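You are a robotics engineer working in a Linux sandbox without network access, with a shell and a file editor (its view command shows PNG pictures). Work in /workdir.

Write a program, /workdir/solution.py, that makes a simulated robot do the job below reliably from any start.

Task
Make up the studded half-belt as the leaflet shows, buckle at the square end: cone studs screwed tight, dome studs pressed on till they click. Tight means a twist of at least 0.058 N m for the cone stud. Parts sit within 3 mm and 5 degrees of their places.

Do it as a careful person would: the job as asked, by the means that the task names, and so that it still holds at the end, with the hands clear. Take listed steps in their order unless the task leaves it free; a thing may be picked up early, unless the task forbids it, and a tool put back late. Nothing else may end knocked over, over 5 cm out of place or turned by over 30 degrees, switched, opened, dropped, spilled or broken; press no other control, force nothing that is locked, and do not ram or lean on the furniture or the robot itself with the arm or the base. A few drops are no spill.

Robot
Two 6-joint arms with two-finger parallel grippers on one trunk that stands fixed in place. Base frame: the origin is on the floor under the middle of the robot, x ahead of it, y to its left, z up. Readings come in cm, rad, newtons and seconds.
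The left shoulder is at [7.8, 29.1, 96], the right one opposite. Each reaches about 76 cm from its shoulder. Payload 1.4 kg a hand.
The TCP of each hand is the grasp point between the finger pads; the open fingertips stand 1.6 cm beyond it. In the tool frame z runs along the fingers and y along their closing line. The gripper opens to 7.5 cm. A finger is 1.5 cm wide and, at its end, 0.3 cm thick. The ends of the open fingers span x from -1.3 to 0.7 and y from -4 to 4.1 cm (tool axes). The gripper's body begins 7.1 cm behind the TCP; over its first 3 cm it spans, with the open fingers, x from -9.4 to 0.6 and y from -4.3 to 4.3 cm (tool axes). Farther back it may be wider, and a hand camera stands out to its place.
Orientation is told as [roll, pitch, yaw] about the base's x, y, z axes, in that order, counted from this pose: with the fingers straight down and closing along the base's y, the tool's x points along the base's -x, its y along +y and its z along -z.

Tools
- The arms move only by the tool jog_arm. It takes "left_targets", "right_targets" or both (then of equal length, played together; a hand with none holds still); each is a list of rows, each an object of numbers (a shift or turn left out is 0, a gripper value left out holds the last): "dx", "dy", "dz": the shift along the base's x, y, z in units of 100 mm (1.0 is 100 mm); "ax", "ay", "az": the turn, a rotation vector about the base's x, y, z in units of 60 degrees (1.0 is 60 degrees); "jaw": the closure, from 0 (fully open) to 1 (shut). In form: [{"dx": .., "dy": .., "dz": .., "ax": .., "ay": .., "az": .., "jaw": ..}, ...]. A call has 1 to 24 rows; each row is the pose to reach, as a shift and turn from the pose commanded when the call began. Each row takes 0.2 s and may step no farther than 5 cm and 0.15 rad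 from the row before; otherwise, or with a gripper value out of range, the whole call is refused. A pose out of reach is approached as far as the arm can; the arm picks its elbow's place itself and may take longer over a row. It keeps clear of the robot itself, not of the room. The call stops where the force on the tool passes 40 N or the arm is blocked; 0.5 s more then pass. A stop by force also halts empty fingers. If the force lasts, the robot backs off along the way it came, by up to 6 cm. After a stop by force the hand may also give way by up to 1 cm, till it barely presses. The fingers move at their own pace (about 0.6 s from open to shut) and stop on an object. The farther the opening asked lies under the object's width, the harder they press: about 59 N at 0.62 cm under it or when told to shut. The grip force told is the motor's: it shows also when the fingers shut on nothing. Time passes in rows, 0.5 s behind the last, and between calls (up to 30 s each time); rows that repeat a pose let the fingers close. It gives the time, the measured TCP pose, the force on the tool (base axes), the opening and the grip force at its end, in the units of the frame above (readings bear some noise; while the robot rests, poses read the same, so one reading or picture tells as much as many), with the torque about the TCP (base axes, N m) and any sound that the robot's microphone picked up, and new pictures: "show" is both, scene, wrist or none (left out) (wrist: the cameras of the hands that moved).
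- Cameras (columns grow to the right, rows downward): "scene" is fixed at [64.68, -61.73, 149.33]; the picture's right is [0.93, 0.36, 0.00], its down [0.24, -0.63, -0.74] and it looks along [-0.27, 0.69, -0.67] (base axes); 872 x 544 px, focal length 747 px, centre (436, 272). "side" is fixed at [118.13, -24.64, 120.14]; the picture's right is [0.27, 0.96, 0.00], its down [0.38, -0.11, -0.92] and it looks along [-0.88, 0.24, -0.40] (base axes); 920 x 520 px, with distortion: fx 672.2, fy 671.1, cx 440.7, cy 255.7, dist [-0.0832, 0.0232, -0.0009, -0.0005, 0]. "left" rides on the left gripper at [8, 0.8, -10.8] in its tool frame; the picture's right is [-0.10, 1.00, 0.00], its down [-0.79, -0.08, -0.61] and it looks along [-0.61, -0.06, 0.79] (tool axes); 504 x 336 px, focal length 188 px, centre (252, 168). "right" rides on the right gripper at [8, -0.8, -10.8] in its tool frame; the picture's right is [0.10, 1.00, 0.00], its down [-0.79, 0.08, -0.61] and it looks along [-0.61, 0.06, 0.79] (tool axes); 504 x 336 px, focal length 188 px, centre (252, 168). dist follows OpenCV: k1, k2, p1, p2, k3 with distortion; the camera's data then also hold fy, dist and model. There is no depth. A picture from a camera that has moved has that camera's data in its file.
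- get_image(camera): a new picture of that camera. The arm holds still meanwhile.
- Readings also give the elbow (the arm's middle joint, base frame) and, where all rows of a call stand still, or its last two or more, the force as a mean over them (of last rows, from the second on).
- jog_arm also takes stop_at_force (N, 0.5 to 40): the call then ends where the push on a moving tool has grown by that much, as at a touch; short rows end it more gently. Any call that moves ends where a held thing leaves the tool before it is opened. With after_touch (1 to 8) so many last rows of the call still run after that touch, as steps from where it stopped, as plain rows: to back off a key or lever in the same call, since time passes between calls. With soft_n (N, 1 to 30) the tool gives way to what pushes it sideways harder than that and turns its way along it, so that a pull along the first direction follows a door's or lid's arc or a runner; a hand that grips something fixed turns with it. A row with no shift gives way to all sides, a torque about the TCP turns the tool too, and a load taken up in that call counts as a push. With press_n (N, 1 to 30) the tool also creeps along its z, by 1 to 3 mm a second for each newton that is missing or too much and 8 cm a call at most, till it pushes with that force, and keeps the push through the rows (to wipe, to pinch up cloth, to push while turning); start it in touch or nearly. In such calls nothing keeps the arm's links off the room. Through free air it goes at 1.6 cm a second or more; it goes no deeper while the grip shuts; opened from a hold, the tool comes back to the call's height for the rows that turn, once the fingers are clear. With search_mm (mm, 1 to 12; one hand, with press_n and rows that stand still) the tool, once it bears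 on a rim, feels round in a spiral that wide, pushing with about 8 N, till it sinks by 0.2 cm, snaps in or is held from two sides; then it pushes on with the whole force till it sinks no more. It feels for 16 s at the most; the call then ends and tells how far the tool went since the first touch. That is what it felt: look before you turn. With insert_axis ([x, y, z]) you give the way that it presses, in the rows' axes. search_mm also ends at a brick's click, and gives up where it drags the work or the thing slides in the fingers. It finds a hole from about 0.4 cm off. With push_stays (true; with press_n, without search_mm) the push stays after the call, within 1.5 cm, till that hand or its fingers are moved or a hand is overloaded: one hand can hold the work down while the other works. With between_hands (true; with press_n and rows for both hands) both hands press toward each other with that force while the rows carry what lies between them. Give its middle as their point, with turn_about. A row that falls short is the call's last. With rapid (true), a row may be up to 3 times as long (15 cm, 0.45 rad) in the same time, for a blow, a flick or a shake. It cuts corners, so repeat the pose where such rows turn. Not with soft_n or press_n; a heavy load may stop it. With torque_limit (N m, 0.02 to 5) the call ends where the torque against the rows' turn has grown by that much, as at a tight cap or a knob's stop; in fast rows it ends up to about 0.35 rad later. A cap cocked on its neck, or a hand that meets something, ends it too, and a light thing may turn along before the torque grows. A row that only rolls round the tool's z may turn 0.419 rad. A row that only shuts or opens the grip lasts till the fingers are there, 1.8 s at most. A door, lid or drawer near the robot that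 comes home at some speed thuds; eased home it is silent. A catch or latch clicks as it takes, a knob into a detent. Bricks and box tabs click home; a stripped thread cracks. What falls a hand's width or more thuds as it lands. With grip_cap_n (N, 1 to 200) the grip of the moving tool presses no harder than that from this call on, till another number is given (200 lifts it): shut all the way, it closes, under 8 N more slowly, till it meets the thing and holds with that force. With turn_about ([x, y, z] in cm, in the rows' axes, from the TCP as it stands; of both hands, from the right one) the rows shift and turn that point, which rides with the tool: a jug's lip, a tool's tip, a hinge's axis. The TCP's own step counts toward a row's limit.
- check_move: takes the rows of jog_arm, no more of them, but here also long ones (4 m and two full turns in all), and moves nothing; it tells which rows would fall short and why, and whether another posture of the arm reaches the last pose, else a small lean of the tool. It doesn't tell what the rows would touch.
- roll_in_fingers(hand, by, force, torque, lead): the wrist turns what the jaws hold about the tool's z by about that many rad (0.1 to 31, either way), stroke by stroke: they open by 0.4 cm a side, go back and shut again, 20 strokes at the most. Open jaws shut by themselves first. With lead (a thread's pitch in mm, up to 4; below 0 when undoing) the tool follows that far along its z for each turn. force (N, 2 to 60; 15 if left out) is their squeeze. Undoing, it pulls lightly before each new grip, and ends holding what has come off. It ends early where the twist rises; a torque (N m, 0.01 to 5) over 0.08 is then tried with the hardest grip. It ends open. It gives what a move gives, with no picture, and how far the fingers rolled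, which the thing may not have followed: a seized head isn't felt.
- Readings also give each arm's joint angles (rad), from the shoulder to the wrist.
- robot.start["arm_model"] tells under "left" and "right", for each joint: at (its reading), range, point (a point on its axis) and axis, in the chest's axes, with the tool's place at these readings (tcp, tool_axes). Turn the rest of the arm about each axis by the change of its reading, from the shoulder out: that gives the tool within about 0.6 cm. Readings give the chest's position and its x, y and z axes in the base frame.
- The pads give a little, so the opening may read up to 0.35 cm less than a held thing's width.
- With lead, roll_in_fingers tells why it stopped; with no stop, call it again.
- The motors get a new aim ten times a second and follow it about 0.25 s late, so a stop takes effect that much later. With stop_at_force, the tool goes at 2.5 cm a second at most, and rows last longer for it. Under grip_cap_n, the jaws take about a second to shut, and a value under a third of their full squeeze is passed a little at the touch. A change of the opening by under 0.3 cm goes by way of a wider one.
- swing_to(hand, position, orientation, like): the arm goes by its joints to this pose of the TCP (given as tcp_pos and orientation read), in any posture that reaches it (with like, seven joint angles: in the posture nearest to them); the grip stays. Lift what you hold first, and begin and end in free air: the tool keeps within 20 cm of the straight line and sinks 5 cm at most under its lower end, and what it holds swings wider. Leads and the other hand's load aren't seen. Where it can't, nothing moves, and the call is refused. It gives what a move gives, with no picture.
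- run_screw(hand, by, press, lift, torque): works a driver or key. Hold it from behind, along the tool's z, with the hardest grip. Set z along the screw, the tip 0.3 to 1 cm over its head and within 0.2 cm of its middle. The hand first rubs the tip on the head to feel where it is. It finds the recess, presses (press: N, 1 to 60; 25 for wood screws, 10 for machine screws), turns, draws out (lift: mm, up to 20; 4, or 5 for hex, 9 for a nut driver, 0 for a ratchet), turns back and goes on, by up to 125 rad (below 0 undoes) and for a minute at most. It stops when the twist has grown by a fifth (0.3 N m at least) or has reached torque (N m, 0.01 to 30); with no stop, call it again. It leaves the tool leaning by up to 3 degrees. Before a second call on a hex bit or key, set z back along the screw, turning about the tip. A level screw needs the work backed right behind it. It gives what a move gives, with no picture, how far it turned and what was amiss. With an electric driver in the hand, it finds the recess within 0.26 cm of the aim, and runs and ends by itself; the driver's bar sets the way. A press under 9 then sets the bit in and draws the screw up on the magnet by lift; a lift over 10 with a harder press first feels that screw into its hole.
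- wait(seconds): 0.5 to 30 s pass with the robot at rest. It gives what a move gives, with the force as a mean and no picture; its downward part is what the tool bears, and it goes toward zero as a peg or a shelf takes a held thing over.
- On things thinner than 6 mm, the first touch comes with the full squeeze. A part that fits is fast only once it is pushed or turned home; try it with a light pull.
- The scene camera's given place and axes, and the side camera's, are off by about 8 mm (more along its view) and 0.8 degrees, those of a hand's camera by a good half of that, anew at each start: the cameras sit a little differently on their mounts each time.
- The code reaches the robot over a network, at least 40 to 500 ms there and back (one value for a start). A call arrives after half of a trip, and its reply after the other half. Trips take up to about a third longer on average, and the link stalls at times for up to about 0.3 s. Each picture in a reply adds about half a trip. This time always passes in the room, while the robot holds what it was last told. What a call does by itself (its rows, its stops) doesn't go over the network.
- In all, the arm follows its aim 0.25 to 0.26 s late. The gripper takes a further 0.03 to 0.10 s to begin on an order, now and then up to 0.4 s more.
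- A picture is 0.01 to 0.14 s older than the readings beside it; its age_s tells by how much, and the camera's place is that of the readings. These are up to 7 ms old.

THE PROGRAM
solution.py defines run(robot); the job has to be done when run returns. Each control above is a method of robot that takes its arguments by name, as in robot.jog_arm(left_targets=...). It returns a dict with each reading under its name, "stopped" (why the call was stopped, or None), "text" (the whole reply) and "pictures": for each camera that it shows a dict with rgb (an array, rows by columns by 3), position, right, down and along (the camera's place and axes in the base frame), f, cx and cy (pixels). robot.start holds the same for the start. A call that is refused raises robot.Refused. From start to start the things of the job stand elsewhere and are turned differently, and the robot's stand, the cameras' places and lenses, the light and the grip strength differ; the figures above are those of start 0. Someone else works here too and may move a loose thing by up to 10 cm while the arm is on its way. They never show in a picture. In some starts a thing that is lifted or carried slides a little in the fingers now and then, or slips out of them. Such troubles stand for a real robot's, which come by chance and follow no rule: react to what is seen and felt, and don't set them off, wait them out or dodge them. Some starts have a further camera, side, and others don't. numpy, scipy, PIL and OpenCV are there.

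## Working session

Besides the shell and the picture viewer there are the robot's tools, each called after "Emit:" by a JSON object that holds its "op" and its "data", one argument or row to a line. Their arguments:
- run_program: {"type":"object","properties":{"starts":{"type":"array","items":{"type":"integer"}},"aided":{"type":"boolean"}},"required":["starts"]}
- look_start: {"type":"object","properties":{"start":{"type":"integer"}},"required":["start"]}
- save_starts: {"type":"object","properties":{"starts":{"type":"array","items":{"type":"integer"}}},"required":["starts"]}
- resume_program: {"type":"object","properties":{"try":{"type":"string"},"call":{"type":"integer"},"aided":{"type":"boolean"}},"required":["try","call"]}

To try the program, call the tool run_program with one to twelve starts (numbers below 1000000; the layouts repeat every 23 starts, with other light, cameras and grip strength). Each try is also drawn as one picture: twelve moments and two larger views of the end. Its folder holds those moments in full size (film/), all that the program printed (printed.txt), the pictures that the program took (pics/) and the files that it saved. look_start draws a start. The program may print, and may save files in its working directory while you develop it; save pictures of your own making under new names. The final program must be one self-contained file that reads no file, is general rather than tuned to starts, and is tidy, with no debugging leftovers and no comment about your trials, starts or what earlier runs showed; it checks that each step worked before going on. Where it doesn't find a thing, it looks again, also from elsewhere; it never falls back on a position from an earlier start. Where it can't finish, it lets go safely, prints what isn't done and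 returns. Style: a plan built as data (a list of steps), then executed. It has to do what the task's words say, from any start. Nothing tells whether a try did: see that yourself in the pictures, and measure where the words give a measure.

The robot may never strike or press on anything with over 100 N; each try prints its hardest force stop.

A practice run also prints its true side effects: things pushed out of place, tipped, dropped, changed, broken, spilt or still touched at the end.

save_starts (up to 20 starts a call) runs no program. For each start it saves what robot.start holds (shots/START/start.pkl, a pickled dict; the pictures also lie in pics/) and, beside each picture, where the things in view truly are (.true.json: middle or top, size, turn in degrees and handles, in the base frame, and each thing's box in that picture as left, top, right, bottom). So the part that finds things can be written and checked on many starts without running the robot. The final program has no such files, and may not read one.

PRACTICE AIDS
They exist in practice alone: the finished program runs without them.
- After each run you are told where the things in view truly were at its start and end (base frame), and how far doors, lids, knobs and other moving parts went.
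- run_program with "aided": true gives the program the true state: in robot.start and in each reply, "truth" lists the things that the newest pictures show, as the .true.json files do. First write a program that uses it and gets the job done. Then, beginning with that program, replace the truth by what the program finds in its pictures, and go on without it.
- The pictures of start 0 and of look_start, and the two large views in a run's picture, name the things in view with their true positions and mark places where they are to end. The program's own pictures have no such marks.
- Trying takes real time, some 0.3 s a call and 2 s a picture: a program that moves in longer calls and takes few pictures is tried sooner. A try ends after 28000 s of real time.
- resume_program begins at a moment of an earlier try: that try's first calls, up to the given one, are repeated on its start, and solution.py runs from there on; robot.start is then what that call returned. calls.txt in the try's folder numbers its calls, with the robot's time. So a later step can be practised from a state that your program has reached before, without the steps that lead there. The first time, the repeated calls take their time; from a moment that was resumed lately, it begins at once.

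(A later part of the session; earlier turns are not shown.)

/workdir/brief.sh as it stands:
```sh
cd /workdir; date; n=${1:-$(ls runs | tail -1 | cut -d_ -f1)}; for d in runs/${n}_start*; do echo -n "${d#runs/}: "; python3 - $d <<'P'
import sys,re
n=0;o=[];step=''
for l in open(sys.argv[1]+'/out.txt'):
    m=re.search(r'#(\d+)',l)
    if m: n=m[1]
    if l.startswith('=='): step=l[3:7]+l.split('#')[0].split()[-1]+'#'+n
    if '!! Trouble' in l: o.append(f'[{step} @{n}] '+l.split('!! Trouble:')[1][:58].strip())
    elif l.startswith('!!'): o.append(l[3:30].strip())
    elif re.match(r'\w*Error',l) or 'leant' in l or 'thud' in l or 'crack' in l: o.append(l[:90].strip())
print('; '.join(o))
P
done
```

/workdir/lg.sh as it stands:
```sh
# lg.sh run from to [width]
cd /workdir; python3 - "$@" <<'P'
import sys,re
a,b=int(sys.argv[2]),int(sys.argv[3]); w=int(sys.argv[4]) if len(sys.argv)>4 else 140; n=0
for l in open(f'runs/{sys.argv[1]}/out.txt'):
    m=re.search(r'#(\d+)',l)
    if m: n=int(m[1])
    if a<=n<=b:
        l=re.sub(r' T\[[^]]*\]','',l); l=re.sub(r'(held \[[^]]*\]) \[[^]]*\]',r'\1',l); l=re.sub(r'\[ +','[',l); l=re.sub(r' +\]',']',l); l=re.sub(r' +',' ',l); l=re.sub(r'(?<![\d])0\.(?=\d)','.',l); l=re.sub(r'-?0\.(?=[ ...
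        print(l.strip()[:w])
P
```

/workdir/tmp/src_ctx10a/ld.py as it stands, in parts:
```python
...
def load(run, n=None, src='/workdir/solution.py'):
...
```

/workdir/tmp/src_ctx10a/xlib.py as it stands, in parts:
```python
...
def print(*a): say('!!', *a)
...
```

Emit:
{"op": "run_program", "data": {
  "starts": [277,278,280,282,285,286,287,288,291,294,296,298],
  "aided": true
}}

```text
start 277: the program ran to its end; ended at 1637 s after 600 calls; force stops 0; side effects: none; picture: runs/055_start277/film.png
truly, at the start (base frame, cm): buckle tab middle [37.5, -5.1, 75.5], turned -38.0 degrees; ring tab middle [61.8, -25.7, 75.5], turned 142.0 degrees; filler strip middle [72.0, -3.5, 75.5], turned -46.0 degrees; face strap middle [56.8, 10.6, 75.4], turned -50.0 degrees; rosette washer middle [48.7, -9.4, 75.3], turned -41.0 degrees; rosette washer middle [52.9, -13.1, 75.3], turned -41.0 degrees; cone stud middle [38.3, -14.6, 75.0], turned -115.0 degrees; cone stud middle [50.9, -19.7, 75.0], turned -10.0 degrees; cone stud middle [41.2, -16.3, 75.0], turned -32.0 degrees; cone stud middle [49.8, -24.5, 75.0], turned -126.0 degrees; dome stud middle [43.1, -0.7, 74.6], turned 170.0 degrees; dome stud middle [46.8, -16.5, 74.6], turned -19.0 degrees; dome stud middle [55.9, -18.7, 74.6], turned 132.0 degrees; strap rest middle [37.6, -5.2, 74.6], turned -38.0 degrees; brown box lid flap middle [25.3, 23.5, 74.1], turned to 0.0 degrees (shut 90.0, open 0.0); brown box right lid wing middle [12.3, 21.9, 74.1], turned to 0.0 degrees (shut 90.0, open 0.0)
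truly, at the end (base frame, cm): buckle tab middle [50.9, 2.8, 75.1], turned -41.0 degrees; ring tab middle [67.0, -11.4, 75.1], turned 139.0 degrees; filler strip middle [59.1, -4.5, 75.1], turned -41.0 degrees; face strap middle [59.1, -4.5, 75.6], turned -41.0 degrees; rosette washer middle [50.7, 2.8, 75.9], turned 4.0 degrees; rosette washer middle [67.6, -11.9, 75.9], turned 43.0 degrees; cone stud middle [50.7, 2.9, 77.1], turned -131.0 degrees; cone stud middle [67.6, -11.9, 77.1], turned -16.0 degrees; cone stud middle [53.9, 0.1, 76.8], turned -39.0 degrees; cone stud middle [64.4, -9.2, 76.8], turned -141.0 degrees; dome stud middle [59.1, -4.5, 76.4], turned 159.0 degrees; dome stud middle [56.6, -2.3, 76.4], turned 0.0 degrees; dome stud middle [61.7, -6.8, 76.4], turned 136.0 degrees; brown box left lid wing middle [26.9, 36.5, 74.1], turned to 0.0 degrees (shut 90.0, open 0.0); brown box left back ear middle [21.1, 43.6, 74.1], turned to 0.0 degrees (shut 90.0, open 0.0); brown box lid middle [19.4, 29.4, 74.1], turned to 0.0 degrees (shut 90.0, open 0.0)
truly, parts that move: brown box lid flap turns from 90 (shut) to 0 (open) degrees: 0 at the start, 0 to 0 on the way, 0 at the end; brown box right lid wing turns from 90 (shut) to 0 (open) degrees: 0 at the start, 0 to 0 on the way, 0 at the end; brown box left lid wing turns from 90 (shut) to 0 (open) degrees: 0 at the start, 0 to 0 on the way, 0 at the end; brown box left back ear turns from 90 (shut) to 0 (open) degrees: 0 at the start, 0 to 0 on the way, 0 at the end; brown box lid turns from 90 (shut) to 0 (open) degrees: 0 at the start, 0 to 0 on the way, 0 at the end

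start 278: the program ran to its end; ended at 1386 s after 559 calls; force stops 0; side effects: none; picture: runs/055_start278/film.png
truly, at the start (base frame, cm): buckle tab middle [31.3, 5.2, 75.5], turned -34.0 degrees; ring tab middle [59.4, -22.2, 75.5], turned 130.0 degrees; filler strip middle [69.6, -2.5, 75.5], turned -38.0 degrees; face strap middle [55.2, 12.7, 75.4], turned -45.0 degrees; rosette washer middle [44.6, -4.2, 75.3], turned -44.0 degrees; rosette washer middle [48.7, -8.1, 75.3], turned -44.0 degrees; cone stud middle [38.8, -11.1, 75.0], turned -4.0 degrees; cone stud middle [37.3, -4.1, 75.0], turned -139.0 degrees; cone stud middle [52.1, -18.3, 75.0], turned -64.0 degrees; cone stud middle [51.9, -25.9, 75.0], turned -160.0 degrees; dome stud middle [42.5, -8.8, 74.6], turned -50.0 degrees; dome stud middle [44.7, -12.9, 74.6], turned 115.0 degrees; dome stud middle [50.0, -14.9, 74.6], turned -77.0 degrees; strap rest middle [31.4, 5.2, 74.6], turned -34.0 degrees; brown box lid flap middle [21.8, 27.0, 74.1], turned to 0.0 degrees (shut 90.0, open 0.0); washer rest middle [46.7, -6.1, 74.6], turned -44.0 degrees
truly, at the end (base frame, cm): buckle tab middle [45.7, 7.5, 75.1], turned -43.0 degrees; ring tab middle [61.4, -7.1, 75.1], turned 137.0 degrees; filler strip middle [53.7, 0.0, 75.1], turned -44.0 degrees; face strap middle [53.8, 0.0, 75.6], turned -43.0 degrees; rosette washer middle [45.5, 7.7, 75.9], turned 69.0 degrees; rosette washer middle [62.0, -7.6, 75.9], turned -147.0 degrees; cone stud middle [58.9, -4.8, 76.8], turned -11.0 degrees; cone stud middle [48.6, 4.8, 76.8], turned -137.0 degrees; cone stud middle [61.9, -7.7, 77.1], turned -76.0 degrees; cone stud middle [45.6, 7.6, 77.1], turned -126.0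 degrees; dome stud middle [53.7, 0.0, 76.4], turned -47.0 degrees; dome stud middle [51.3, 2.3, 76.4], turned 116.0 degrees; dome stud middle [56.2, -2.3, 76.4], turned -60.0 degrees; brown box left lid wing middle [23.4, 40.0, 74.1], turned to 0.0 degrees (shut 90.0, open 0.0); brown box left back ear middle [17.6, 47.2, 74.1], turned to 0.0 degrees (shut 90.0, open 0.0); brown box lid middle [15.9, 32.9, 74.1], turned to 0.0 degrees (shut 90.0, open 0.0)
truly, parts that move: brown box lid flap turns from 90 (shut) to 0 (open) degrees: 0 at the start, 0 to 0 on the way, 0 at the end; brown box left lid wing turns from 90 (shut) to 0 (open) degrees: 0 at the start, 0 to 0 on the way, 0 at the end; brown box lid turns from 90 (shut) to 0 (open) degrees: 0 at the start, 0 to 0 on the way, 0 at the end; brown box left back ear turns from 90 (shut) to 0 (open) degrees: 0 at the start, 0 to 0 on the way, 0 at the end

start 280: the program ran to its end; ended at 1299 s after 502 calls; force stops 0; side effects: none; picture: runs/055_start280/film.png
truly, at the start (base frame, cm): buckle tab middle [27.6, 15.6, 75.5], turned -35.0 degrees; ring tab middle [51.6, -14.1, 75.5], turned 134.0 degrees; filler strip middle [70.5, 6.7, 75.5], turned -15.0 degrees; face strap middle [55.4, 22.2, 75.4], turned -44.0 degrees; rosette washer middle [41.6, 5.3, 75.3], turned -45.0 degrees; rosette washer middle [45.6, 1.3, 75.3], turned -45.0 degrees; cone stud middle [30.8, 6.4, 75.0], turned -51.0 degrees; cone stud middle [34.3, 1.1, 75.0], turned 77.0 degrees; cone stud middle [52.3, -6.6, 75.0], turned -70.0 degrees; cone stud middle [38.8, 2.6, 75.0], turned -58.0 degrees; dome stud middle [35.9, 4.8, 74.6], turned 60.0 degrees; dome stud middle [39.6, -1.9, 74.6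], turned -10.0 degrees; dome stud middle [50.0, -2.6, 74.6], turned 18.0 degrees; strap rest middle [27.8, 15.5, 74.6], turned -35.0 degrees; brown box lid flap middle [18.3, 37.6, 74.1], turned to 0.0 degrees (shut 90.0, open 0.0); backing strap middle [49.1, 9.5, 75.6], turned -45.0 degrees
truly, at the end (base frame, cm): buckle tab middle [42.2, 17.5, 75.1], turned -47.0 degrees; ring tab middle [56.9, 1.8, 75.1], turned 133.0 degrees; filler strip middle [49.7, 9.4, 75.1], turned -47.0 degrees; face strap middle [49.8, 9.5, 75.6], turned -47.0 degrees; rosette washer middle [42.1, 17.6, 75.9], turned -7.0 degrees; rosette washer middle [57.5, 1.2, 75.9], turned -46.0 degrees; cone stud middle [45.0, 14.5, 76.8], turned -40.0 degrees; cone stud middle [42.2, 17.6, 77.1], turned 88.0 degrees; cone stud middle [57.5, 1.3, 77.1], turned -79.0 degrees; cone stud middle [54.6, 4.3, 76.8], turned -67.0 degrees; dome stud middle [49.8, 9.4, 76.4], turned 73.0 degrees; dome stud middle [47.5, 11.9, 76.4], turned 18.0 degrees; dome stud middle [52.1, 7.0, 76.4], turned 32.0 degrees; brown box lid flap middle [18.3, 37.6, 74.1], turned to 0.0 degrees (shut 90.0, open 0.0); brown box left lid wing middle [19.8, 50.6, 74.1], turned to 0.0 degrees (shut 90.0, open 0.0); brown box lid middle [12.3, 43.5, 74.1], turned to 0.0 degrees (shut 90.0, open 0.0)
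truly, parts that move: brown box lid flap turns from 90 (shut) to 0 (open) degrees: 0 at the start, 0 to 0 on the way, 0 at the end; brown box left lid wing turns from 90 (shut) to 0 (open) degrees: 0 at the start, 0 to 0 on the way, 0 at the end; brown box lid turns from 90 (shut) to 0 (open) degrees: 0 at the start, 0 to 0 on the way, 0 at the end

start 282: the program ran to its end; ended at 1397 s after 562 calls; force stops 0; side effects: none; picture: runs/055_start282/film.png
truly, at the start (base frame, cm): buckle tab middle [28.5, 9.5, 75.5], turned -25.0 degrees; ring tab middle [56.5, -16.8, 75.5], turned 140.0 degrees; filler strip middle [72.7, 0.8, 75.5], turned -57.0 degrees; face strap middle [52.7, 20.7, 75.4], turned -45.0 degrees; rosette washer middle [48.1, -0.9, 75.3], turned -47.0 degrees; rosette washer middle [52.0, -5.0, 75.3], turned -47.0 degrees; cone stud middle [36.1, 3.5, 75.0], turned -51.0 degrees; cone stud middle [41.5, 2.0, 75.0], turned -37.0 degrees; cone stud middle [38.3, -4.7, 75.0], turned 61.0 degrees; cone stud middle [46.2, -12.5, 75.0], turned 15.0 degrees; dome stud middle [44.8, 3.3, 74.6], turned 152.0 degrees; dome stud middle [43.9, -4.1, 74.6], turned -51.0 degrees; dome stud middle [41.6, -8.3, 74.6], turned -50.0 degrees; strap rest middle [28.6, 9.4, 74.6], turned -25.0 degrees; washer rest middle [50.1, -2.9, 74.6], turned -47.0 degrees; strap rest middle [56.5, -16.7, 74.6], turned -40.0 degrees
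truly, at the end (base frame, cm): buckle tab middle [45.0, 15.0, 75.1], turned -45.0 degrees; ring tab middle [60.3, -0.1, 75.1], turned 136.0 degrees; filler strip middle [52.9, 7.1, 75.1], turned -45.0 degrees; face strap middle [52.8, 7.2, 75.6], turned -45.0 degrees; rosette washer middle [44.9, 15.0, 75.9], turned 59.0 degrees; rosette washer middle [60.9, -0.7, 75.9], turned 71.0 degrees; cone stud middle [47.9, 12.1, 76.8], turned -49.0 degrees; cone stud middle [57.8, 2.3, 76.8], turned -49.0 degrees; cone stud middle [44.9, 15.1, 77.1], turned 73.0 degrees; cone stud middle [60.8, -0.7, 77.1], turned 1.0 degrees; dome stud middle [55.3, 4.8, 76.4], turned 153.0 degrees; dome stud middle [52.9, 7.2, 76.4], turned -37.0 degrees; dome stud middle [50.4, 9.6, 76.4], turned -35.0 degrees; brown box lid flap middle [21.8, 34.1, 74.1], turned to 0.0 degrees (shut 90.0, open 0.0); brown box left lid wing middle [23.4, 47.1, 74.1], turned to 0.0 degrees (shut 90.0, open 0.0); brown box lid middle [15.9, 40.0, 74.1], turned to 0.0 degrees (shut 90.0, open 0.0)
truly, parts that move: brown box lid flap turns from 90 (shut) to 0 (open) degrees: 0 at the start, 0 to 0 on the way, 0 at the end; brown box left lid wing turns from 90 (shut) to 0 (open) degrees: 0 at the start, 0 to 0 on the way, 0 at the end; brown box lid turns from 90 (shut) to 0 (open) degrees: 0 at the start, 0 to 0 on the way, 0 at the end

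start 285: the program ran to its end; ended at 1301 s after 543 calls; force stops 0; side effects: none; picture: runs/055_start285/film.png
truly, at the start (base frame, cm): buckle tab middle [28.2, 4.1, 75.5], turned -38.0 degrees; ring tab middle [53.7, -21.8, 75.5], turned 133.0 degrees; filler strip middle [65.1, 0.5, 75.5], turned -41.0 degrees; face strap middle [50.6, 15.6, 75.4], turned -39.0 degrees; rosette washer middle [45.3, -5.7, 75.3], turned -45.0 degrees; rosette washer middle [49.3, -9.7, 75.3], turned -45.0 degrees; cone stud middle [35.8, -0.2, 75.0], turned 135.0 degrees; cone stud middle [40.9, -9.7, 75.0], turned -85.0 degrees; cone stud middle [33.7, -6.7, 75.0], turned -26.0 degrees; cone stud middle [46.1, -17.8, 75.0], turned 77.0 degrees; dome stud middle [39.1, 1.0, 74.6], turned 128.0 degrees; dome stud middle [39.2, -4.2, 74.6], turned -34.0 degrees; dome stud middle [40.4, -15.0, 74.6], turned -67.0 degrees; strap rest middle [28.3, 4.0, 74.6], turned -38.0 degrees; washer rest middle [47.3, -7.7, 74.6], turned -45.0 degrees; strap rest middle [53.7, -21.8, 74.6], turned -47.0 degrees
truly, at the end (base frame, cm): buckle tab middle [45.8, 7.1, 75.1], turned -43.0 degrees; ring tab middle [61.4, -7.6, 75.1], turned 137.0 degrees; filler strip middle [53.8, -0.5, 75.1], turned -44.0 degrees; face strap middle [53.8, -0.4, 75.6], turned -43.0 degrees; rosette washer middle [45.6, 7.2, 75.9], turned -134.0 degrees; rosette washer middle [62.0, -8.2, 75.9], turned -59.0 degrees; cone stud middle [48.7, 4.3, 76.8], turned 138.0 degrees; cone stud middle [58.9, -5.3, 76.8], turned -114.0 degrees; cone stud middle [45.7, 7.2, 77.1], turned -29.0 degrees; cone stud middle [61.9, -8.2, 77.1], turned 70.0 degrees; dome stud middle [53.8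, -0.5, 76.4], turned 114.0 degrees; dome stud middle [56.3, -2.8, 76.4], turned -33.0 degrees; dome stud middle [51.3, 1.8, 76.4], turned -49.0 degrees; brown box left lid wing middle [23.4, 40.0, 74.1], turned to 0.0 degrees (shut 90.0, open 0.0); brown box left back ear middle [17.6, 47.2, 74.1], turned to 0.0 degrees (shut 90.0, open 0.0); brown box lid middle [15.9, 32.9, 74.1], turned to 0.0 degrees (shut 90.0, open 0.0)
truly, parts that move: brown box left lid wing turns from 90 (shut) to 0 (open) degrees: 0 at the start, 0 to 0 on the way, 0 at the end; brown box left back ear turns from 90 (shut) to 0 (open) degrees: 0 at the start, 0 to 0 on the way, 0 at the end; brown box lid turns from 90 (shut) to 0 (open) degrees: 0 at the start, 0 to 0 on the way, 0 at the end; brown box lid flap turns from 90 (shut) to 0 (open) degrees: 0 at the start, 0 to 0 on the way, 0 at the end

start 286: the program ran to its end; ended at 1818 s after 737 calls; force stops 0; side effects: none; picture: runs/055_start286/film.png
truly, at the start (base frame, cm): buckle tab middle [21.8, 8.8, 75.5], turned -51.0 degrees; ring tab middle [50.2, -13.8, 75.5], turned 145.0 degrees; filler strip middle [65.5, 1.8, 75.5], turned -68.0 degrees; face strap middle [47.9, 20.4, 75.4], turned -37.0 degrees; rosette washer middle [38.1, 1.8, 75.3], turned -45.0 degrees; rosette washer middle [42.1, -2.2, 75.3], turned -45.0 degrees; cone stud middle [33.8, 5.0, 75.0], turned 158.0 degrees; cone stud middle [41.3, -7.6, 75.0], turned -65.0 degrees; cone stud middle [39.4, -12.5, 75.0], turned 46.0 degrees; cone stud middle [34.3, -8.9, 75.0], turned -144.0 degrees; dome stud middle [29.4, -4.0, 74.6], turned 105.0 degrees; dome stud middle [35.4, -5.4, 74.6], turned -43.0 degrees;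 dome stud middle [46.3, -4.9, 74.6], turned 80.0 degrees; washer rest middle [40.1, -0.2, 74.6], turned -45.0 degrees; strap rest middle [47.9, 20.4, 74.6], turned -37.0 degrees; strap rest middle [50.1, -13.7, 74.6], turned -35.0 degrees
truly, at the end (base frame, cm): buckle tab middle [38.7, 14.6, 75.1], turned -43.0 degrees; ring tab middle [54.2, 0.0, 75.1], turned 137.0 degrees; filler strip middle [46.7, 7.1, 75.1], turned -43.0 degrees; face strap middle [46.6, 7.2, 75.6], turned -43.0 degrees; rosette washer middle [38.5, 14.8, 75.9], turned -30.0 degrees; rosette washer middle [54.8, -0.5, 75.9], turned -117.0 degrees; cone stud middle [51.7, 2.3, 76.8], turned 132.0 degrees; cone stud middle [54.8, -0.6, 77.1], turned -74.0 degrees; cone stud middle [38.5, 14.8, 77.1], turned 47.0 degrees; cone stud middle [41.5, 11.9, 76.8], turned -153.0 degrees; dome stud middle [29.4, -4.0, 74.6], turned 105.0 degrees; dome stud middle [40.5, -7.8, 74.7], turned -25.0 degrees; dome stud middle [49.1, 4.8, 76.4], turned 98.0 degrees; brown box left lid wing middle [16.3, 47.1, 74.1], turned to 0.0 degrees (shut 90.0, open 0.0); brown box lid flap middle [14.7, 34.1, 74.1], turned to 0.0 degrees (shut 90.0, open 0.0); brown box lid middle [8.8, 40.0, 74.1], turned to 0.0 degrees (shut 90.0, open 0.0)
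truly, parts that move: brown box left lid wing turns from 90 (shut) to 0 (open) degrees: 0 at the start, 0 to 0 on the way, 0 at the end; brown box lid flap turns from 90 (shut) to 0 (open) degrees: 0 at the start, 0 to 0 on the way, 0 at the end; brown box lid turns from 90 (shut) to 0 (open) degrees: 0 at the start, 0 to 0 on the way, 0 at the end

start 287: the program ran to its end; ended at 1347 s after 547 calls; force stops 0; side effects: none; picture: runs/055_start287/film.png
truly, at the start (base frame, cm): buckle tab middle [28.0, 13.7, 75.5], turned -63.0 degrees; ring tab middle [56.1, -15.8, 75.5], turned 136.0 degrees; filler strip middle [66.6, 6.6, 75.5], turned -53.0 degrees; face strap middle [50.8, 23.4, 75.4], turned -42.0 degrees; rosette washer middle [45.4, 1.6, 75.3], turned -42.0 degrees; rosette washer middle [49.6, -2.2, 75.3], turned -42.0 degrees; cone stud middle [34.3, 2.0, 75.0], turned 112.0 degrees; cone stud middle [38.5, -3.1, 75.0], turned -84.0 degrees; cone stud middle [44.2, -11.8, 75.0], turned -113.0 degrees; cone stud middle [41.2, -8.2, 75.0], turned -11.0 degrees; dome stud middle [35.7, 8.0, 74.6], turned -61.0 degrees; dome stud middle [41.0, 0.5, 74.6], turned -36.0 degrees; dome stud middle [43.6, -3.8, 74.6], turned -39.0 degrees; strap rest middle [28.1, 13.6, 74.6], turned -63.0 degrees; strap rest middle [50.8, 23.4, 74.6], turned -42.0 degrees; washer rest middle [47.5, -0.3, 74.6], turned -42.0 degrees
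truly, at the end (base frame, cm): buckle tab middle [45.0, 15.3, 75.1], turned -46.0 degrees; ring tab middle [60.1, 0.0, 75.1], turned 133.0 degrees; filler strip middle [52.9, 7.4, 75.1], turned -46.0 degrees; face strap middle [52.8, 7.4, 75.6], turned -46.0 degrees; rosette washer middle [44.9, 15.4, 75.9], turned 87.0 degrees; rosette washer middle [60.6, -0.5, 75.9], turned -113.0 degrees; cone stud middle [47.9, 12.4, 76.8], turned 120.0 degrees; cone stud middle [44.9, 15.4, 77.1], turned -73.0 degrees; cone stud middle [60.6, -0.6, 77.1], turned -117.0 degrees; cone stud middle [57.7, 2.4, 76.8], turned -12.0 degrees; dome stud middle [50.4, 9.9, 76.4], turned -46.0 degrees; dome stud middle [52.8, 7.4, 76.4], turned -22.0 degrees; dome stud middle [55.2, 5.0, 76.4], turned -20.0 degrees; brown box lid flap middle [21.8, 34.1, 74.1], turned to 0.0 degrees (shut 90.0, open 0.0); brown box left lid wing middle [23.3, 47.1, 74.1], turned to 0.0 degrees (shut 90.0, open 0.0); brown box lid middle [15.9, 40.0, 74.1], turned to 0.0 degrees (shut 90.0, open 0.0)
truly, parts that move: brown box left lid wing turns from 90 (shut) to 0 (open) degrees: 0 at the start, 0 to 0 on the way, 0 at the end; brown box lid flap turns from 90 (shut) to 0 (open) degrees: 0 at the start, 0 to 0 on the way, 0 at the end; brown box lid turns from 90 (shut) to 0 (open) degrees: 0 at the start, 0 to 0 on the way, 0 at the end

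start 288: the program ran to its end; ended at 1210 s after 486 calls; force stops 0; side effects: none; picture: runs/055_start288/film.png
truly, at the start (base frame, cm): buckle tab middle [40.4, 16.0, 75.5], turned -96.0 degrees; ring tab middle [39.8, -22.5, 75.5], turned 81.0 degrees; filler strip middle [62.7, -12.8, 75.5], turned -101.0 degrees; face strap middle [61.6, 13.0, 75.4], turned -90.0 degrees; rosette washer middle [43.2, -0.7, 75.3], turned -90.0 degrees; rosette washer middle [43.2, -6.3, 75.3], turned -90.0 degrees; cone stud middle [34.8, 2.0, 75.0], turned -144.0 degrees; cone stud middle [38.3, -10.7, 75.0], turned -121.0 degrees; cone stud middle [35.1, -3.1, 75.0], turned 25.0 degrees; cone stud middle [32.8, -17.2, 75.0], turned -2.0 degrees; dome stud middle [39.5, 5.3, 74.6], turned 173.0 degrees; dome stud middle [38.5, -2.0, 74.6], turned -106.0 degrees; dome stud middle [39.4, -5.7, 74.6], turned -100.0 degrees; strap rest middle [40.4, 15.8, 74.6], turned -96.0 degrees; strap rest middle [39.8, -22.4, 74.6], turned -99.0 degrees; washer rest middle [43.2, -3.5, 74.6], turned -90.0 degrees
truly, at the end (base frame, cm): buckle tab middle [50.8, 7.6, 75.1], turned -88.0 degrees; ring tab middle [51.5, -13.8, 75.1], turned 92.0 degrees; filler strip middle [51.1, -3.4, 75.1], turned -88.0 degrees; face strap middle [51.1, -3.3, 75.6], turned -88.0 degrees; rosette washer middle [50.8, 7.8, 75.9], turned -175.0 degrees; rosette washer middle [51.5, -14.6, 75.9], turned -80.0 degrees; cone stud middle [50.9, 3.6, 76.8], turned -140.0 degrees; cone stud middle [51.5, -14.6, 77.1], turned -156.0 degrees; cone stud middle [51.4, -10.4, 76.8], turned -5.0 degrees; cone stud middle [50.8, 7.8, 77.1], turned 14.0 degrees; dome stud middle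 [51.0, 0.0, 76.4], turned 160.0 degrees; dome stud middle [51.1, -3.4, 76.4], turned -119.0 degrees; dome stud middle [51.2, -6.8, 76.4], turned -98.0 degrees; brown box right lid wing middle [39.2, 46.8, 74.1], turned to 0.0 degrees (shut 90.0, open 0.0); strap rest middle [39.8, -22.4, 74.6], turned -99.0 degrees; brown box lid flap middle [49.5, 38.7, 74.1], turned to 0.0 degrees (shut 90.0, open 0.0)
truly, parts that move: brown box right lid wing turns from 90 (shut) to 0 (open) degrees: 0 at the start, 0 to 0 on the way, 0 at the end; brown box right back ear turns from 90 (shut) to 0 (open) degrees: 0 at the start, 0 to 0 on the way, 0 at the end; brown box lid flap turns from 90 (shut) to 0 (open) degrees: 0 at the start, 0 to 0 on the way, 0 at the end

start 291: the program ran to its end; ended at 1485 s after 593 calls; force stops 0; side effects: none; picture: runs/055_start291/film.png
truly, at the start (base frame, cm): buckle tab middle [27.7, 13.9, 75.5], turned -78.0 degrees; ring tab middle [55.4, -15.8, 75.5], turned 135.0 degrees; filler strip middle [71.9, 3.7, 75.5], turned -37.0 degrees; face strap middle [50.8, 24.1, 75.4], turned -45.0 degrees; rosette washer middle [46.5, 0.4, 75.3], turned -49.0 degrees; rosette washer middle [50.2, -3.8, 75.3], turned -49.0 degrees; cone stud middle [35.9, 1.0, 75.0], turned 110.0 degrees; cone stud middle [39.1, -4.0, 75.0], turned -50.0 degrees; cone stud middle [45.8, -8.7, 75.0], turned -92.0 degrees; cone stud middle [60.6, -13.2, 75.0], turned 35.0 degrees; dome stud middle [39.9, 4.2, 74.6], turned -36.0 degrees; dome stud middle [42.8, -5.6, 74.6], turned -76.0 degrees; dome stud middle [50.0, -9.6, 74.6], turned 141.0 degrees; strap rest middle [27.7, 13.7, 74.6], turned -78.0 degrees; brown box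 lid flap middle [21.8, 34.1, 74.1], turned to 0.0 degrees (shut 90.0, open 0.0); strap rest middle [50.8, 24.1, 74.6], turned -45.0 degrees
truly, at the end (base frame, cm): buckle tab middle [46.2, 12.9, 75.1], turned -41.0 degrees; ring tab middle [62.4, -1.1, 75.1], turned 139.0 degrees; filler strip middle [54.6, 5.7, 75.1], turned 138.0 degrees; face strap middle [54.6, 5.7, 75.6], turned -41.0 degrees; rosette washer middle [46.1, 13.1, 75.9], turned 50.0 degrees; rosette washer middle [63.0, -1.7, 75.9], turned 27.0 degrees; cone stud middle [49.3, 10.3, 76.8], turned 114.0 degrees; cone stud middle [46.1, 13.1, 77.1], turned -49.0 degrees; cone stud middle [59.8, 1.1, 76.8], turned -96.0 degrees; cone stud middle [62.9, -1.7, 77.1], turned 46.0 degrees; dome stud middle [54.5, 5.7, 76.4], turned -39.0 degrees; dome stud middle [52.0, 7.9, 76.4], turned -57.0 degrees; dome stud middle [57.1, 3.5, 76.4], turned 160.0 degrees; brown box lid flap middle [21.8, 34.1, 74.1], turned to 0.0 degrees (shut 90.0, open 0.0); brown box left lid wing middle [23.3, 47.1, 74.1], turned to 0.0 degrees (shut 90.0, open 0.0); brown box lid middle [15.9, 40.0, 74.1], turned to 0.0 degrees (shut 90.0, open 0.0)
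truly, parts that move: brown box lid flap turns from 90 (shut) to 0 (open) degrees: 0 at the start, 0 to 0 on the way, 0 at the end; brown box left lid wing turns from 90 (shut) to 0 (open) degrees: 0 at the start, 0 to 0 on the way, 0 at the end; brown box lid turns from 90 (shut) to 0 (open) degrees: 0 at the start, 0 to 0 on the way, 0 at the end

start 294: the program ran to its end; ended at 1594 s after 606 calls; force stops 0; side effects: none; picture: runs/055_start294/film.png
truly, at the start (base frame, cm): buckle tab middle [35.4, -0.2, 75.5], turned -71.0 degrees; ring tab middle [60.6, -24.1, 75.5], turned 135.0 degrees; filler strip middle [76.0, -6.9, 75.5], turned -48.0 degrees; face strap middle [57.6, 9.8, 75.4], turned -50.0 degrees; rosette washer middle [48.8, -9.3, 75.3], turned -40.0 degrees; rosette washer middle [53.1, -12.9, 75.3], turned -40.0 degrees; cone stud middle [37.9, -10.9, 75.0], turned -75.0 degrees; cone stud middle [41.1, -15.4, 75.0], turned -105.0 degrees; cone stud middle [44.6, -19.7, 75.0], turned 95.0 degrees; cone stud middle [55.0, -32.0, 75.0], turned -131.0 degrees; dome stud middle [42.2, -9.8, 74.6], turned -85.0 degrees; dome stud middle [46.2, -16.3, 74.6], turned -54.0 degrees; dome stud middle [50.4, -18.0, 74.6], turned -15.0 degrees; strap rest middle [35.4, -0.4, 74.6], turned -71.0 degrees; brown box lid flap middle [25.3, 23.5, 74.1], turned to 0.0 degrees (shut 90.0, open 0.0); brown box right lid wing middle [12.3, 21.9, 74.1], turned to 0.0 degrees (shut 90.0, open 0.0)
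truly, at the end (base frame, cm): buckle tab middle [50.0, 2.8, 75.1], turned -41.0 degrees; ring tab middle [66.2, -11.2, 75.1], turned 139.0 degrees; filler strip middle [58.4, -4.4, 75.1], turned -41.0 degrees; face strap middle [58.3, -4.4, 75.6], turned -41.0 degrees; rosette washer middle [49.8, 2.9, 75.9], turned -37.0 degrees; rosette washer middle [66.9, -11.7, 75.9], turned 100.0 degrees; cone stud middle [53.0, 0.2, 76.8], turned -86.0 degrees; cone stud middle [63.7, -9.0, 76.8], turned -110.0 degrees; cone stud middle [66.8, -11.7, 77.1], turned 83.0 degrees; cone stud middle [49.9, 2.9, 77.1], turned -112.0 degrees; dome stud middle [58.3, -4.4, 76.4], turned -95.0 degrees; dome stud middle [55.8, -2.2, 76.4], turned -35.0 degrees; dome stud middle [60.9, -6.6, 76.4], turned -11.0 degrees; brown box left lid wing middle [26.9, 36.5, 74.1], turned to 0.0 degrees (shut 90.0, open 0.0); brown box left back ear middle [21.1, 43.6, 74.1], turned to 0.0 degrees (shut 90.0, open 0.0); brown box lid middle [19.4, 29.4, 74.1], turned to 0.0 degrees (shut 90.0, open 0.0)
truly, parts that move: brown box lid flap turns from 90 (shut) to 0 (open) degrees: 0 at the start, 0 to 0 on the way, 0 at the end; brown box right lid wing turns from 90 (shut) to 0 (open) degrees: 0 at the start, 0 to 0 on the way, 0 at the end; brown box left lid wing turns from 90 (shut) to 0 (open) degrees: 0 at the start, 0 to 0 on the way, 0 at the end; brown box left back ear turns from 90 (shut) to 0 (open) degrees: 0 at the start, 0 to 0 on the way, 0 at the end; brown box lid turns from 90 (shut) to 0 (open) degrees: 0 at the start, 0 to 0 on the way, 0 at the end

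start 296: the program ran to its end; ended at 1572 s after 640 calls; force stops 0; side effects: none; picture: runs/055_start296/film.png
truly, at the start (base frame, cm): buckle tab middle [29.1, 3.2, 75.5], turned -15.0 degrees; ring tab middle [54.6, -25.2, 75.5], turned 145.0 degrees; filler strip middle [71.7, 1.7, 75.5], turned -37.0 degrees; face strap middle [55.7, 16.4, 75.4], turned -61.0 degrees; rosette washer middle [45.6, -6.4, 75.3], turned -51.0 degrees; rosette washer middle [49.2, -10.8, 75.3], turned -51.0 degrees; cone stud middle [37.9, -6.6, 75.0], turned -20.0 degrees; cone stud middle [34.6, -9.4, 75.0], turned -60.0 degrees; cone stud middle [44.0, -17.9, 75.0], turned 16.0 degrees; cone stud middle [47.2, -20.5, 75.0], turned -3.0 degrees; dome stud middle [36.4, -2.7, 74.6], turned 18.0 degrees; dome stud middle [39.9, -11.8, 74.6], turned -39.0 degrees; dome stud middle [52.1, -14.9, 74.6], turned 79.0 degrees; strap rest middle [29.2, 3.2, 74.6], turned -15.0 degrees; washer rest middle [47.4, -8.6, 74.6], turned -51.0 degrees; brown box lid flap middle [21.8, 27.0, 74.1], turned to 0.0 degrees (shut 90.0, open 0.0)
truly, at the end (base frame, cm): buckle tab middle [46.2, 6.5, 75.1], turned -44.0 degrees; ring tab middle [61.7, -8.3, 75.1], turned 136.0 degrees; filler strip middle [54.2, -1.1, 75.1], turned -44.0 degrees; face strap middle [54.2, -1.2, 75.6], turned -44.0 degrees; rosette washer middle [46.0, 6.6, 75.9], turned 86.0 degrees; rosette washer middle [62.3, -8.9, 75.9], turned 22.0 degrees; cone stud middle [49.1, 3.7, 76.8], turned -32.0 degrees; cone stud middle [46.1, 6.6, 77.1], turned -60.0 degrees; cone stud middle [59.2, -6.0, 76.8], turned 8.0 degrees; cone stud middle [62.3, -8.9, 77.1], turned 20.0 degrees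; dome stud middle [51.7, 1.2, 76.4], turned 34.0 degrees; dome stud middle [54.2, -1.1, 76.4], turned -22.0 degrees; dome stud middle [56.6, -3.5, 76.4], turned 96.0 degrees; brown box left lid wing middle [23.4, 40.0, 74.1], turned to 0.0 degrees (shut 90.0, open 0.0); brown box left back ear middle [17.6, 47.2, 74.1], turned to 0.0 degrees (shut 90.0, open 0.0); brown box lid middle [15.9, 32.9, 74.1], turned to 0.0 degrees (shut 90.0, open 0.0)
truly, parts that move: brown box lid flap turns from 90 (shut) to 0 (open) degrees: 0 at the start, 0 to 0 on the way, 0 at the end; brown box left lid wing turns from 90 (shut) to 0 (open) degrees: 0 at the start, 0 to 0 on the way, 0 at the end; brown box left back ear turns from 90 (shut) to 0 (open) degrees: 0 at the start, 0 to 0 on the way, 0 at the end; brown box lid turns from 90 (shut) to 0 (open) degrees: 0 at the start, 0 to 0 on the way, 0 at the end

start 298: the program ran to its end; ended at 1561 s after 579 calls; force stops 0; side effects: none; picture: runs/055_start298/film.png
truly, at the start (base frame, cm): buckle tab middle [30.9, 19.6, 75.5], turned -36.0 degrees; ring tab middle [55.8, -9.3, 75.5], turned 100.0 degrees; filler strip middle [72.0, 9.2, 75.5], turned -40.0 degrees; face strap middle [55.2, 24.7, 75.4], turned -47.0 degrees; rosette washer middle [43.3, 9.3, 75.3], turned -43.0 degrees; rosette washer middle [47.4, 5.5, 75.3], turned -43.0 degrees; cone stud middle [30.8, 9.8, 75.0], turned -27.0 degrees; cone stud middle [33.0, 6.7, 75.0], turned -117.0 degrees; cone stud middle [48.8, -3.7, 75.0], turned -179.0 degrees; cone stud middle [42.0, -0.5, 75.0], turned 140.0 degrees; dome stud middle [35.7, 11.9, 74.6], turned -12.0 degrees; dome stud middle [39.7, 14.2, 74.6], turned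 -35.0 degrees; dome stud middle [40.7, 3.4, 74.6], turned 57.0 degrees; strap rest middle [31.0, 19.5, 74.6], turned -36.0 degrees; brown box lid flap middle [21.8, 41.2, 74.1], turned to 0.0 degrees (shut 90.0, open 0.0); washer rest middle [45.4, 7.4, 74.6], turned -43.0 degrees
truly, at the end (base frame, cm): buckle tab middle [44.9, 21.9, 75.1], turned -46.0 degrees; ring tab middle [59.9, 6.6, 75.1], turned 135.0 degrees; filler strip middle [52.6, 14.1, 75.1], turned -46.0 degrees; face strap middle [52.5, 14.0, 75.6], turned -45.0 degrees; rosette washer middle [44.7, 22.0, 75.9], turned 136.0 degrees; rosette washer middle [60.5, 6.0, 75.9], turned -100.0 degrees; cone stud middle [44.7, 22.0, 77.1], turned -19.0 degrees; cone stud middle [47.7, 19.0, 76.8], turned -120.0 degrees; cone stud middle [60.4, 6.0, 77.1], turned 167.0 degrees; cone stud middle [57.5, 9.0, 76.8], turned 144.0 degrees; dome stud middle [50.2, 16.4, 76.4], turned 1.0 degrees; dome stud middle [55.0, 11.6, 76.4], turned -35.0 degrees; dome stud middle [52.6, 14.0, 76.4], turned 70.0 degrees; brown box lid flap middle [21.8, 41.2, 74.1], turned to 0.0 degrees (shut 90.0, open 0.0); brown box lid middle [15.9, 47.1, 74.1], turned to 0.0 degrees (shut 90.0, open 0.0); brown box left lid wing middle [23.3, 54.2, 74.1], turned to 0.0 degrees (shut 90.0, open 0.0)
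truly, parts that move: brown box lid flap turns from 90 (shut) to 0 (open) degrees: 0 at the start, 0 to 0 on the way, 0 at the end; brown box lid turns from 90 (shut) to 0 (open) degrees: 0 at the start, 0 to 0 on the way, 0 at the end; brown box left lid wing turns from 90 (shut) to 0 (open) degrees: 0 at the start, 0 to 0 on the way, 0 at the end
```

```bash
cd /workdir; sh brief.sh
```

```text
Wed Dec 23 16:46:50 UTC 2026
055_start277: The half-belt is made up.
055_start278: The half-belt is made up.
055_start280: The half-belt is made up.
055_start282: [fill0.0#31 @55] the filler strip is not where it should be; The half-belt is made up.
055_start285: The half-belt is made up.
055_start286: [dome0.0#514 @522] the dome stud slipped out of the fingers; [dome0.0#524 @527] the dome stud is not where it should be; [dome0.0#529 @570] the dome stud would not go over its posts; [dome0.0#584 @626] the dome stud would not go over its posts; [dome0.0#637 @676] the dome stud would not go over its posts; [dome0.0#690 @708] the dome stud did not click; [dome0.0#726 @734] the dome stud is not where it should be; Not done: dome stud, dome s
055_start287: The half-belt is made up.
055_start288: The half-belt is made up.
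055_start291: [buck-9.1#10 @16] the buckle tab slipped out of the fingers; The half-belt is made up.
055_start294: The half-belt is made up.
055_start296: [cone11.2#174 @175] the cone stud is not where it should be; [cone-7.0#363 @410] the cone stud would not go over its posts; The half-belt is made up.
055_start298: The half-belt is made up.
```

```bash
cd /workdir/src; sh ../lg.sh 055_start286 514 545 150; python - <<'E'
import pickle,numpy as np,glob
np.set_printoptions(precision=2,suppress=True,linewidth=200)
for d in sorted(glob.glob('/workdir/runs/*/log.pkl')):
    try: log=pickle.load(open(d,'rb'))
    except Exception: continue
    if isinstance(log,tuple): log=log[0]
    for i,(n,name,kw,r) in enumerate(log):
        if r and 'left the tool' in (r.get('stopped') or ''):
            a=[k for k in kw if k.endswith('_targets')][0][:-8]
            print(d[14:-8],n,len(kw[a+'_targets']),r['stopped'][:20],log[i-1][3].get(a+'_tcp_pos'),r[a+'_tcp_pos'],r['t'],[l for l in r['text'].split('\n') if 'heard' in l])
log=pickle.load(open('/workdir/runs/055_start286/log.pkl','rb'))[0]
for n,name,kw,r in log:
    if 519<n<540 and r.get('truth'): print(n,[(t['centre'],t['tilt'],t['foot_top_z']) for t in r['truth'] if t['name']=='dome stud' and t['centre'][0]>30 and t['centre'][2]<76])
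E
ls ../runs/055_start286/v | awk '$0>"520" && $0<"545"' | tr '\n' ' '
```

```text
#514 r [-.16 -.01 -.29] .3 M.75
seat dome stud .92 [0 0 .05] .0 strap [-.81 1.32 0] 1.53 [[0 -.02 .02] foot 1.8 tilt 0 yaw 98.0]
== dome stud .0 #514 t=1298.1 real=1794
take Grip left cost .0 pitch 10 roll 0 at [0 0 .63] from [.36 -15.34 0] to [-.81 1.32 2.88] spare 4.0 2.1
#517 l [-.05 .07 0] .2 M.90
#519 l [.01 -.01 0] .0 M.88
got #521 F[1.2 0 -1.5] w1.46 g23.3
#522 stopped in row 8 (left hand): the held thing left the tool; the commanded pose is now the measured one
!! Trouble: the dome stud slipped out of the fingers
== dome stud .0 #524 t=None real=1822
#526 r [.15 .1 .01] .2 M.74 dome stud:.0
#527 r [.03 -.01 .06] .3 M.83 dome stud:.0
examined [np.float64(.02)] [-.27 -18.62 -.02] .0 [[-4.64 .07 .01] foot .0 tilt 0 yaw 105.0]
!! Trouble: the dome stud is not where it should be
== dome stud .0 #529 t=None real=1852
#531 r [.04 0 .08] .2 M.76
#532 r [-.01 .13 .07] .2 M.86
examined [np.float64(.8)] [7.02 -13.76 .08] .0 [[-.12 .09 .02] foot -.4 tilt 108 yaw -47.0]
take Grip right cost .3 pitch 22 roll 0 at [0 0 .63] from [7.02 -13.76 0] to [-.81 1.31 2.88] spare 10.1 3.2
#533 r [-.02 -.04 -.01] .2 M.72
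#535 r [.02 -.04 .03] .1 M.70
got #537 F[-.8 .7 -2.6] w1.6 g23.0
#539 r [-.03 .03 .02] .2 M.74 held [0 0 0] m=.63 [[-.22 -.17 .21] foot 3.3 tilt 102 yaw -30.0]
#541 r [.06 0 .04] .1 M.72 held [-.06 0 -.03] m=.62 [[-.17 -.21 .18] foot 2.4 tilt 102 yaw -30.0]
#543 r [-.01 0 -.02] .1 M.72 held [0 0 0] m=.55 [[-.24 -.21 .14] foot 2.2 tilt 102 yaw -30.0]
020_start6 20 10 stopped in row 8 (le [28.47, 8.25, 77.93] [39.45, 9.86, 80.66] 59.4 []
030_start28 17 19 stopped in row 8 (le [34.69, 13.16, 77.52] [41.62, 9.91, 80.2] 56.1 []
046_start206 349 23 stopped in row 5 (ri [47.99, -5.0, 77.9] [47.43, -5.01, 77.58] 766.8 []
046_start219 76 14 stopped in row 12 (l [61.7, 12.88, 77.89] [55.69, -3.61, 81.14] 180.0 []
051_start234 84 12 stopped in row 12 (l [55.38, 22.27, 77.17] [52.72, 12.8, 80.46] 182.2 []
051_start241 260 15 stopped in row 12 (r [61.18, -2.83, 77.47] [61.56, -2.08, 77.25] 549.1 []
051_start241 276 14 stopped in row 12 (r [60.65, -2.82, 77.43] [60.95, -2.44, 77.33] 597.0 []
051_start241 298 12 stopped in row 11 (l [59.29, -2.61, 78.02] [60.1, -2.56, 78.07] 663.9 []
053_start259 82 13 stopped in row 8 (le [53.79, -15.94, 78.49] [57.87, -4.81, 81.25] 195.2 []
055_start286 522 14 stopped in row 8 (le [35.74, -3.57, 76.72] [43.57, 3.92, 80.47] 1319.2 []
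055_start291 16 19 stopped in row 8 (le [28.41, 13.52, 77.71] [33.27, 12.29, 80.28] 60.0 []
520 [([35.3, -5.5, 74.6], 0, [74.0, 75.2])]
521 [([35.2, -5.4, 75.4], 0, [74.8, 76.0])]
522 [([32.8, -7.4, 74.8], 90, [73.8, 75.7])]
523 [([32.8, -7.4, 74.8], 90, [73.8, 75.7])]
524 [([32.8, -7.4, 74.8], 90, [73.8, 75.7])]
525 [([41.2, -8.9, 74.7], 108, [73.6, 75.8])]
526 [([41.2, -8.9, 74.7], 108, [73.6, 75.8])]
527 [([41.2, -8.9, 74.7], 108, [73.6, 75.8])]
528 [([41.2, -8.9, 74.7], 108, [73.6, 75.8])]
529 [([41.2, -8.9, 74.7], 108, [73.6, 75.8])]
530 [([41.2, -8.9, 74.7], 108, [73.6, 75.8])]
531 [([41.2, -8.9, 74.7], 108, [73.6, 75.8])]
532 [([41.2, -8.9, 74.7], 108, [73.6, 75.8])]
533 [([41.2, -8.9, 74.7], 108, [73.6, 75.8])]
534 [([41.2, -8.9, 74.7], 108, [73.6, 75.8])]
535 [([41.2, -8.9, 74.7], 108, [73.6, 75.8])]
536 [([41.2, -8.7, 74.8], 103, [73.7, 75.9])]
537 [([41.1, -8.8, 75.6], 103, [74.5, 76.7])]
538 []
539 []
526r.jpg 527r.jpg 531r.jpg 532r.jpg 533r.jpg 535r.jpg 539r.jpg 541r.jpg 543r.jpg 
```

```bash
cd /workdir; ls; ls src; wc -l src/*.py; cp -r src tmp/src_ctx11a
```

```text
brief.sh
dev
last.sh
lg.sh
pics
runs
shots
solution.py
src
start0
tmp
arm.py
build.py
cell.py
cmd.py
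dbg.py
dq.py
ed.py
fit2.py
fr.py
geom.py
grasp.py
harness.py
job.py
ld.py
mont.py
moved.py
off.py
rp.py
shapes.py
skills.py
survey.py
t1.py
t10.py
t11.py
t12.py
t13.py
t14.py
t15.py
t16.py
t17.py
t2.py
t3.py
t4.py
t5.py
t6.py
t7.py
t8.py
t9.py
tr.py
vis.py
x1.py
x2.py
x3.py
x4.py
x5.py
x6.py
x7.py
x8.py
x9.py
xlib.py
xp.py
xw.py
   294 src/arm.py
    10 src/build.py
   238 src/cell.py
    18 src/cmd.py
    26 src/dbg.py
    11 src/dq.py
    11 src/ed.py
    36 src/fit2.py
    16 src/fr.py
   146 src/geom.py
   158 src/grasp.py
    78 src/harness.py
    82 src/job.py
    11 src/ld.py
    20 src/mont.py
    11 src/moved.py
    12 src/off.py
    53 src/rp.py
   190 src/shapes.py
   282 src/skills.py
   197 src/survey.py
    18 src/t1.py
    22 src/t10.py
    14 src/t11.py
    17 src/t12.py
    33 src/t13.py
    20 src/t14.py
    19 src/t15.py
    16 src/t16.py
    24 src/t17.py
    24 src/t2.py
    14 src/t3.py
    15 src/t4.py
    11 src/t5.py
    12 src/t6.py
    25 src/t7.py
    19 src/t8.py
    16 src/t9.py
     7 src/tr.py
   284 src/vis.py
     8 src/x1.py
    18 src/x2.py
    21 src/x3.py
    15 src/x4.py
    11 src/x5.py
    20 src/x6.py
    17 src/x7.py
    11 src/x8.py
     9 src/x9.py
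    34 src/xlib.py
     3 src/xp.py
     2 src/xw.py
  2679 total
```

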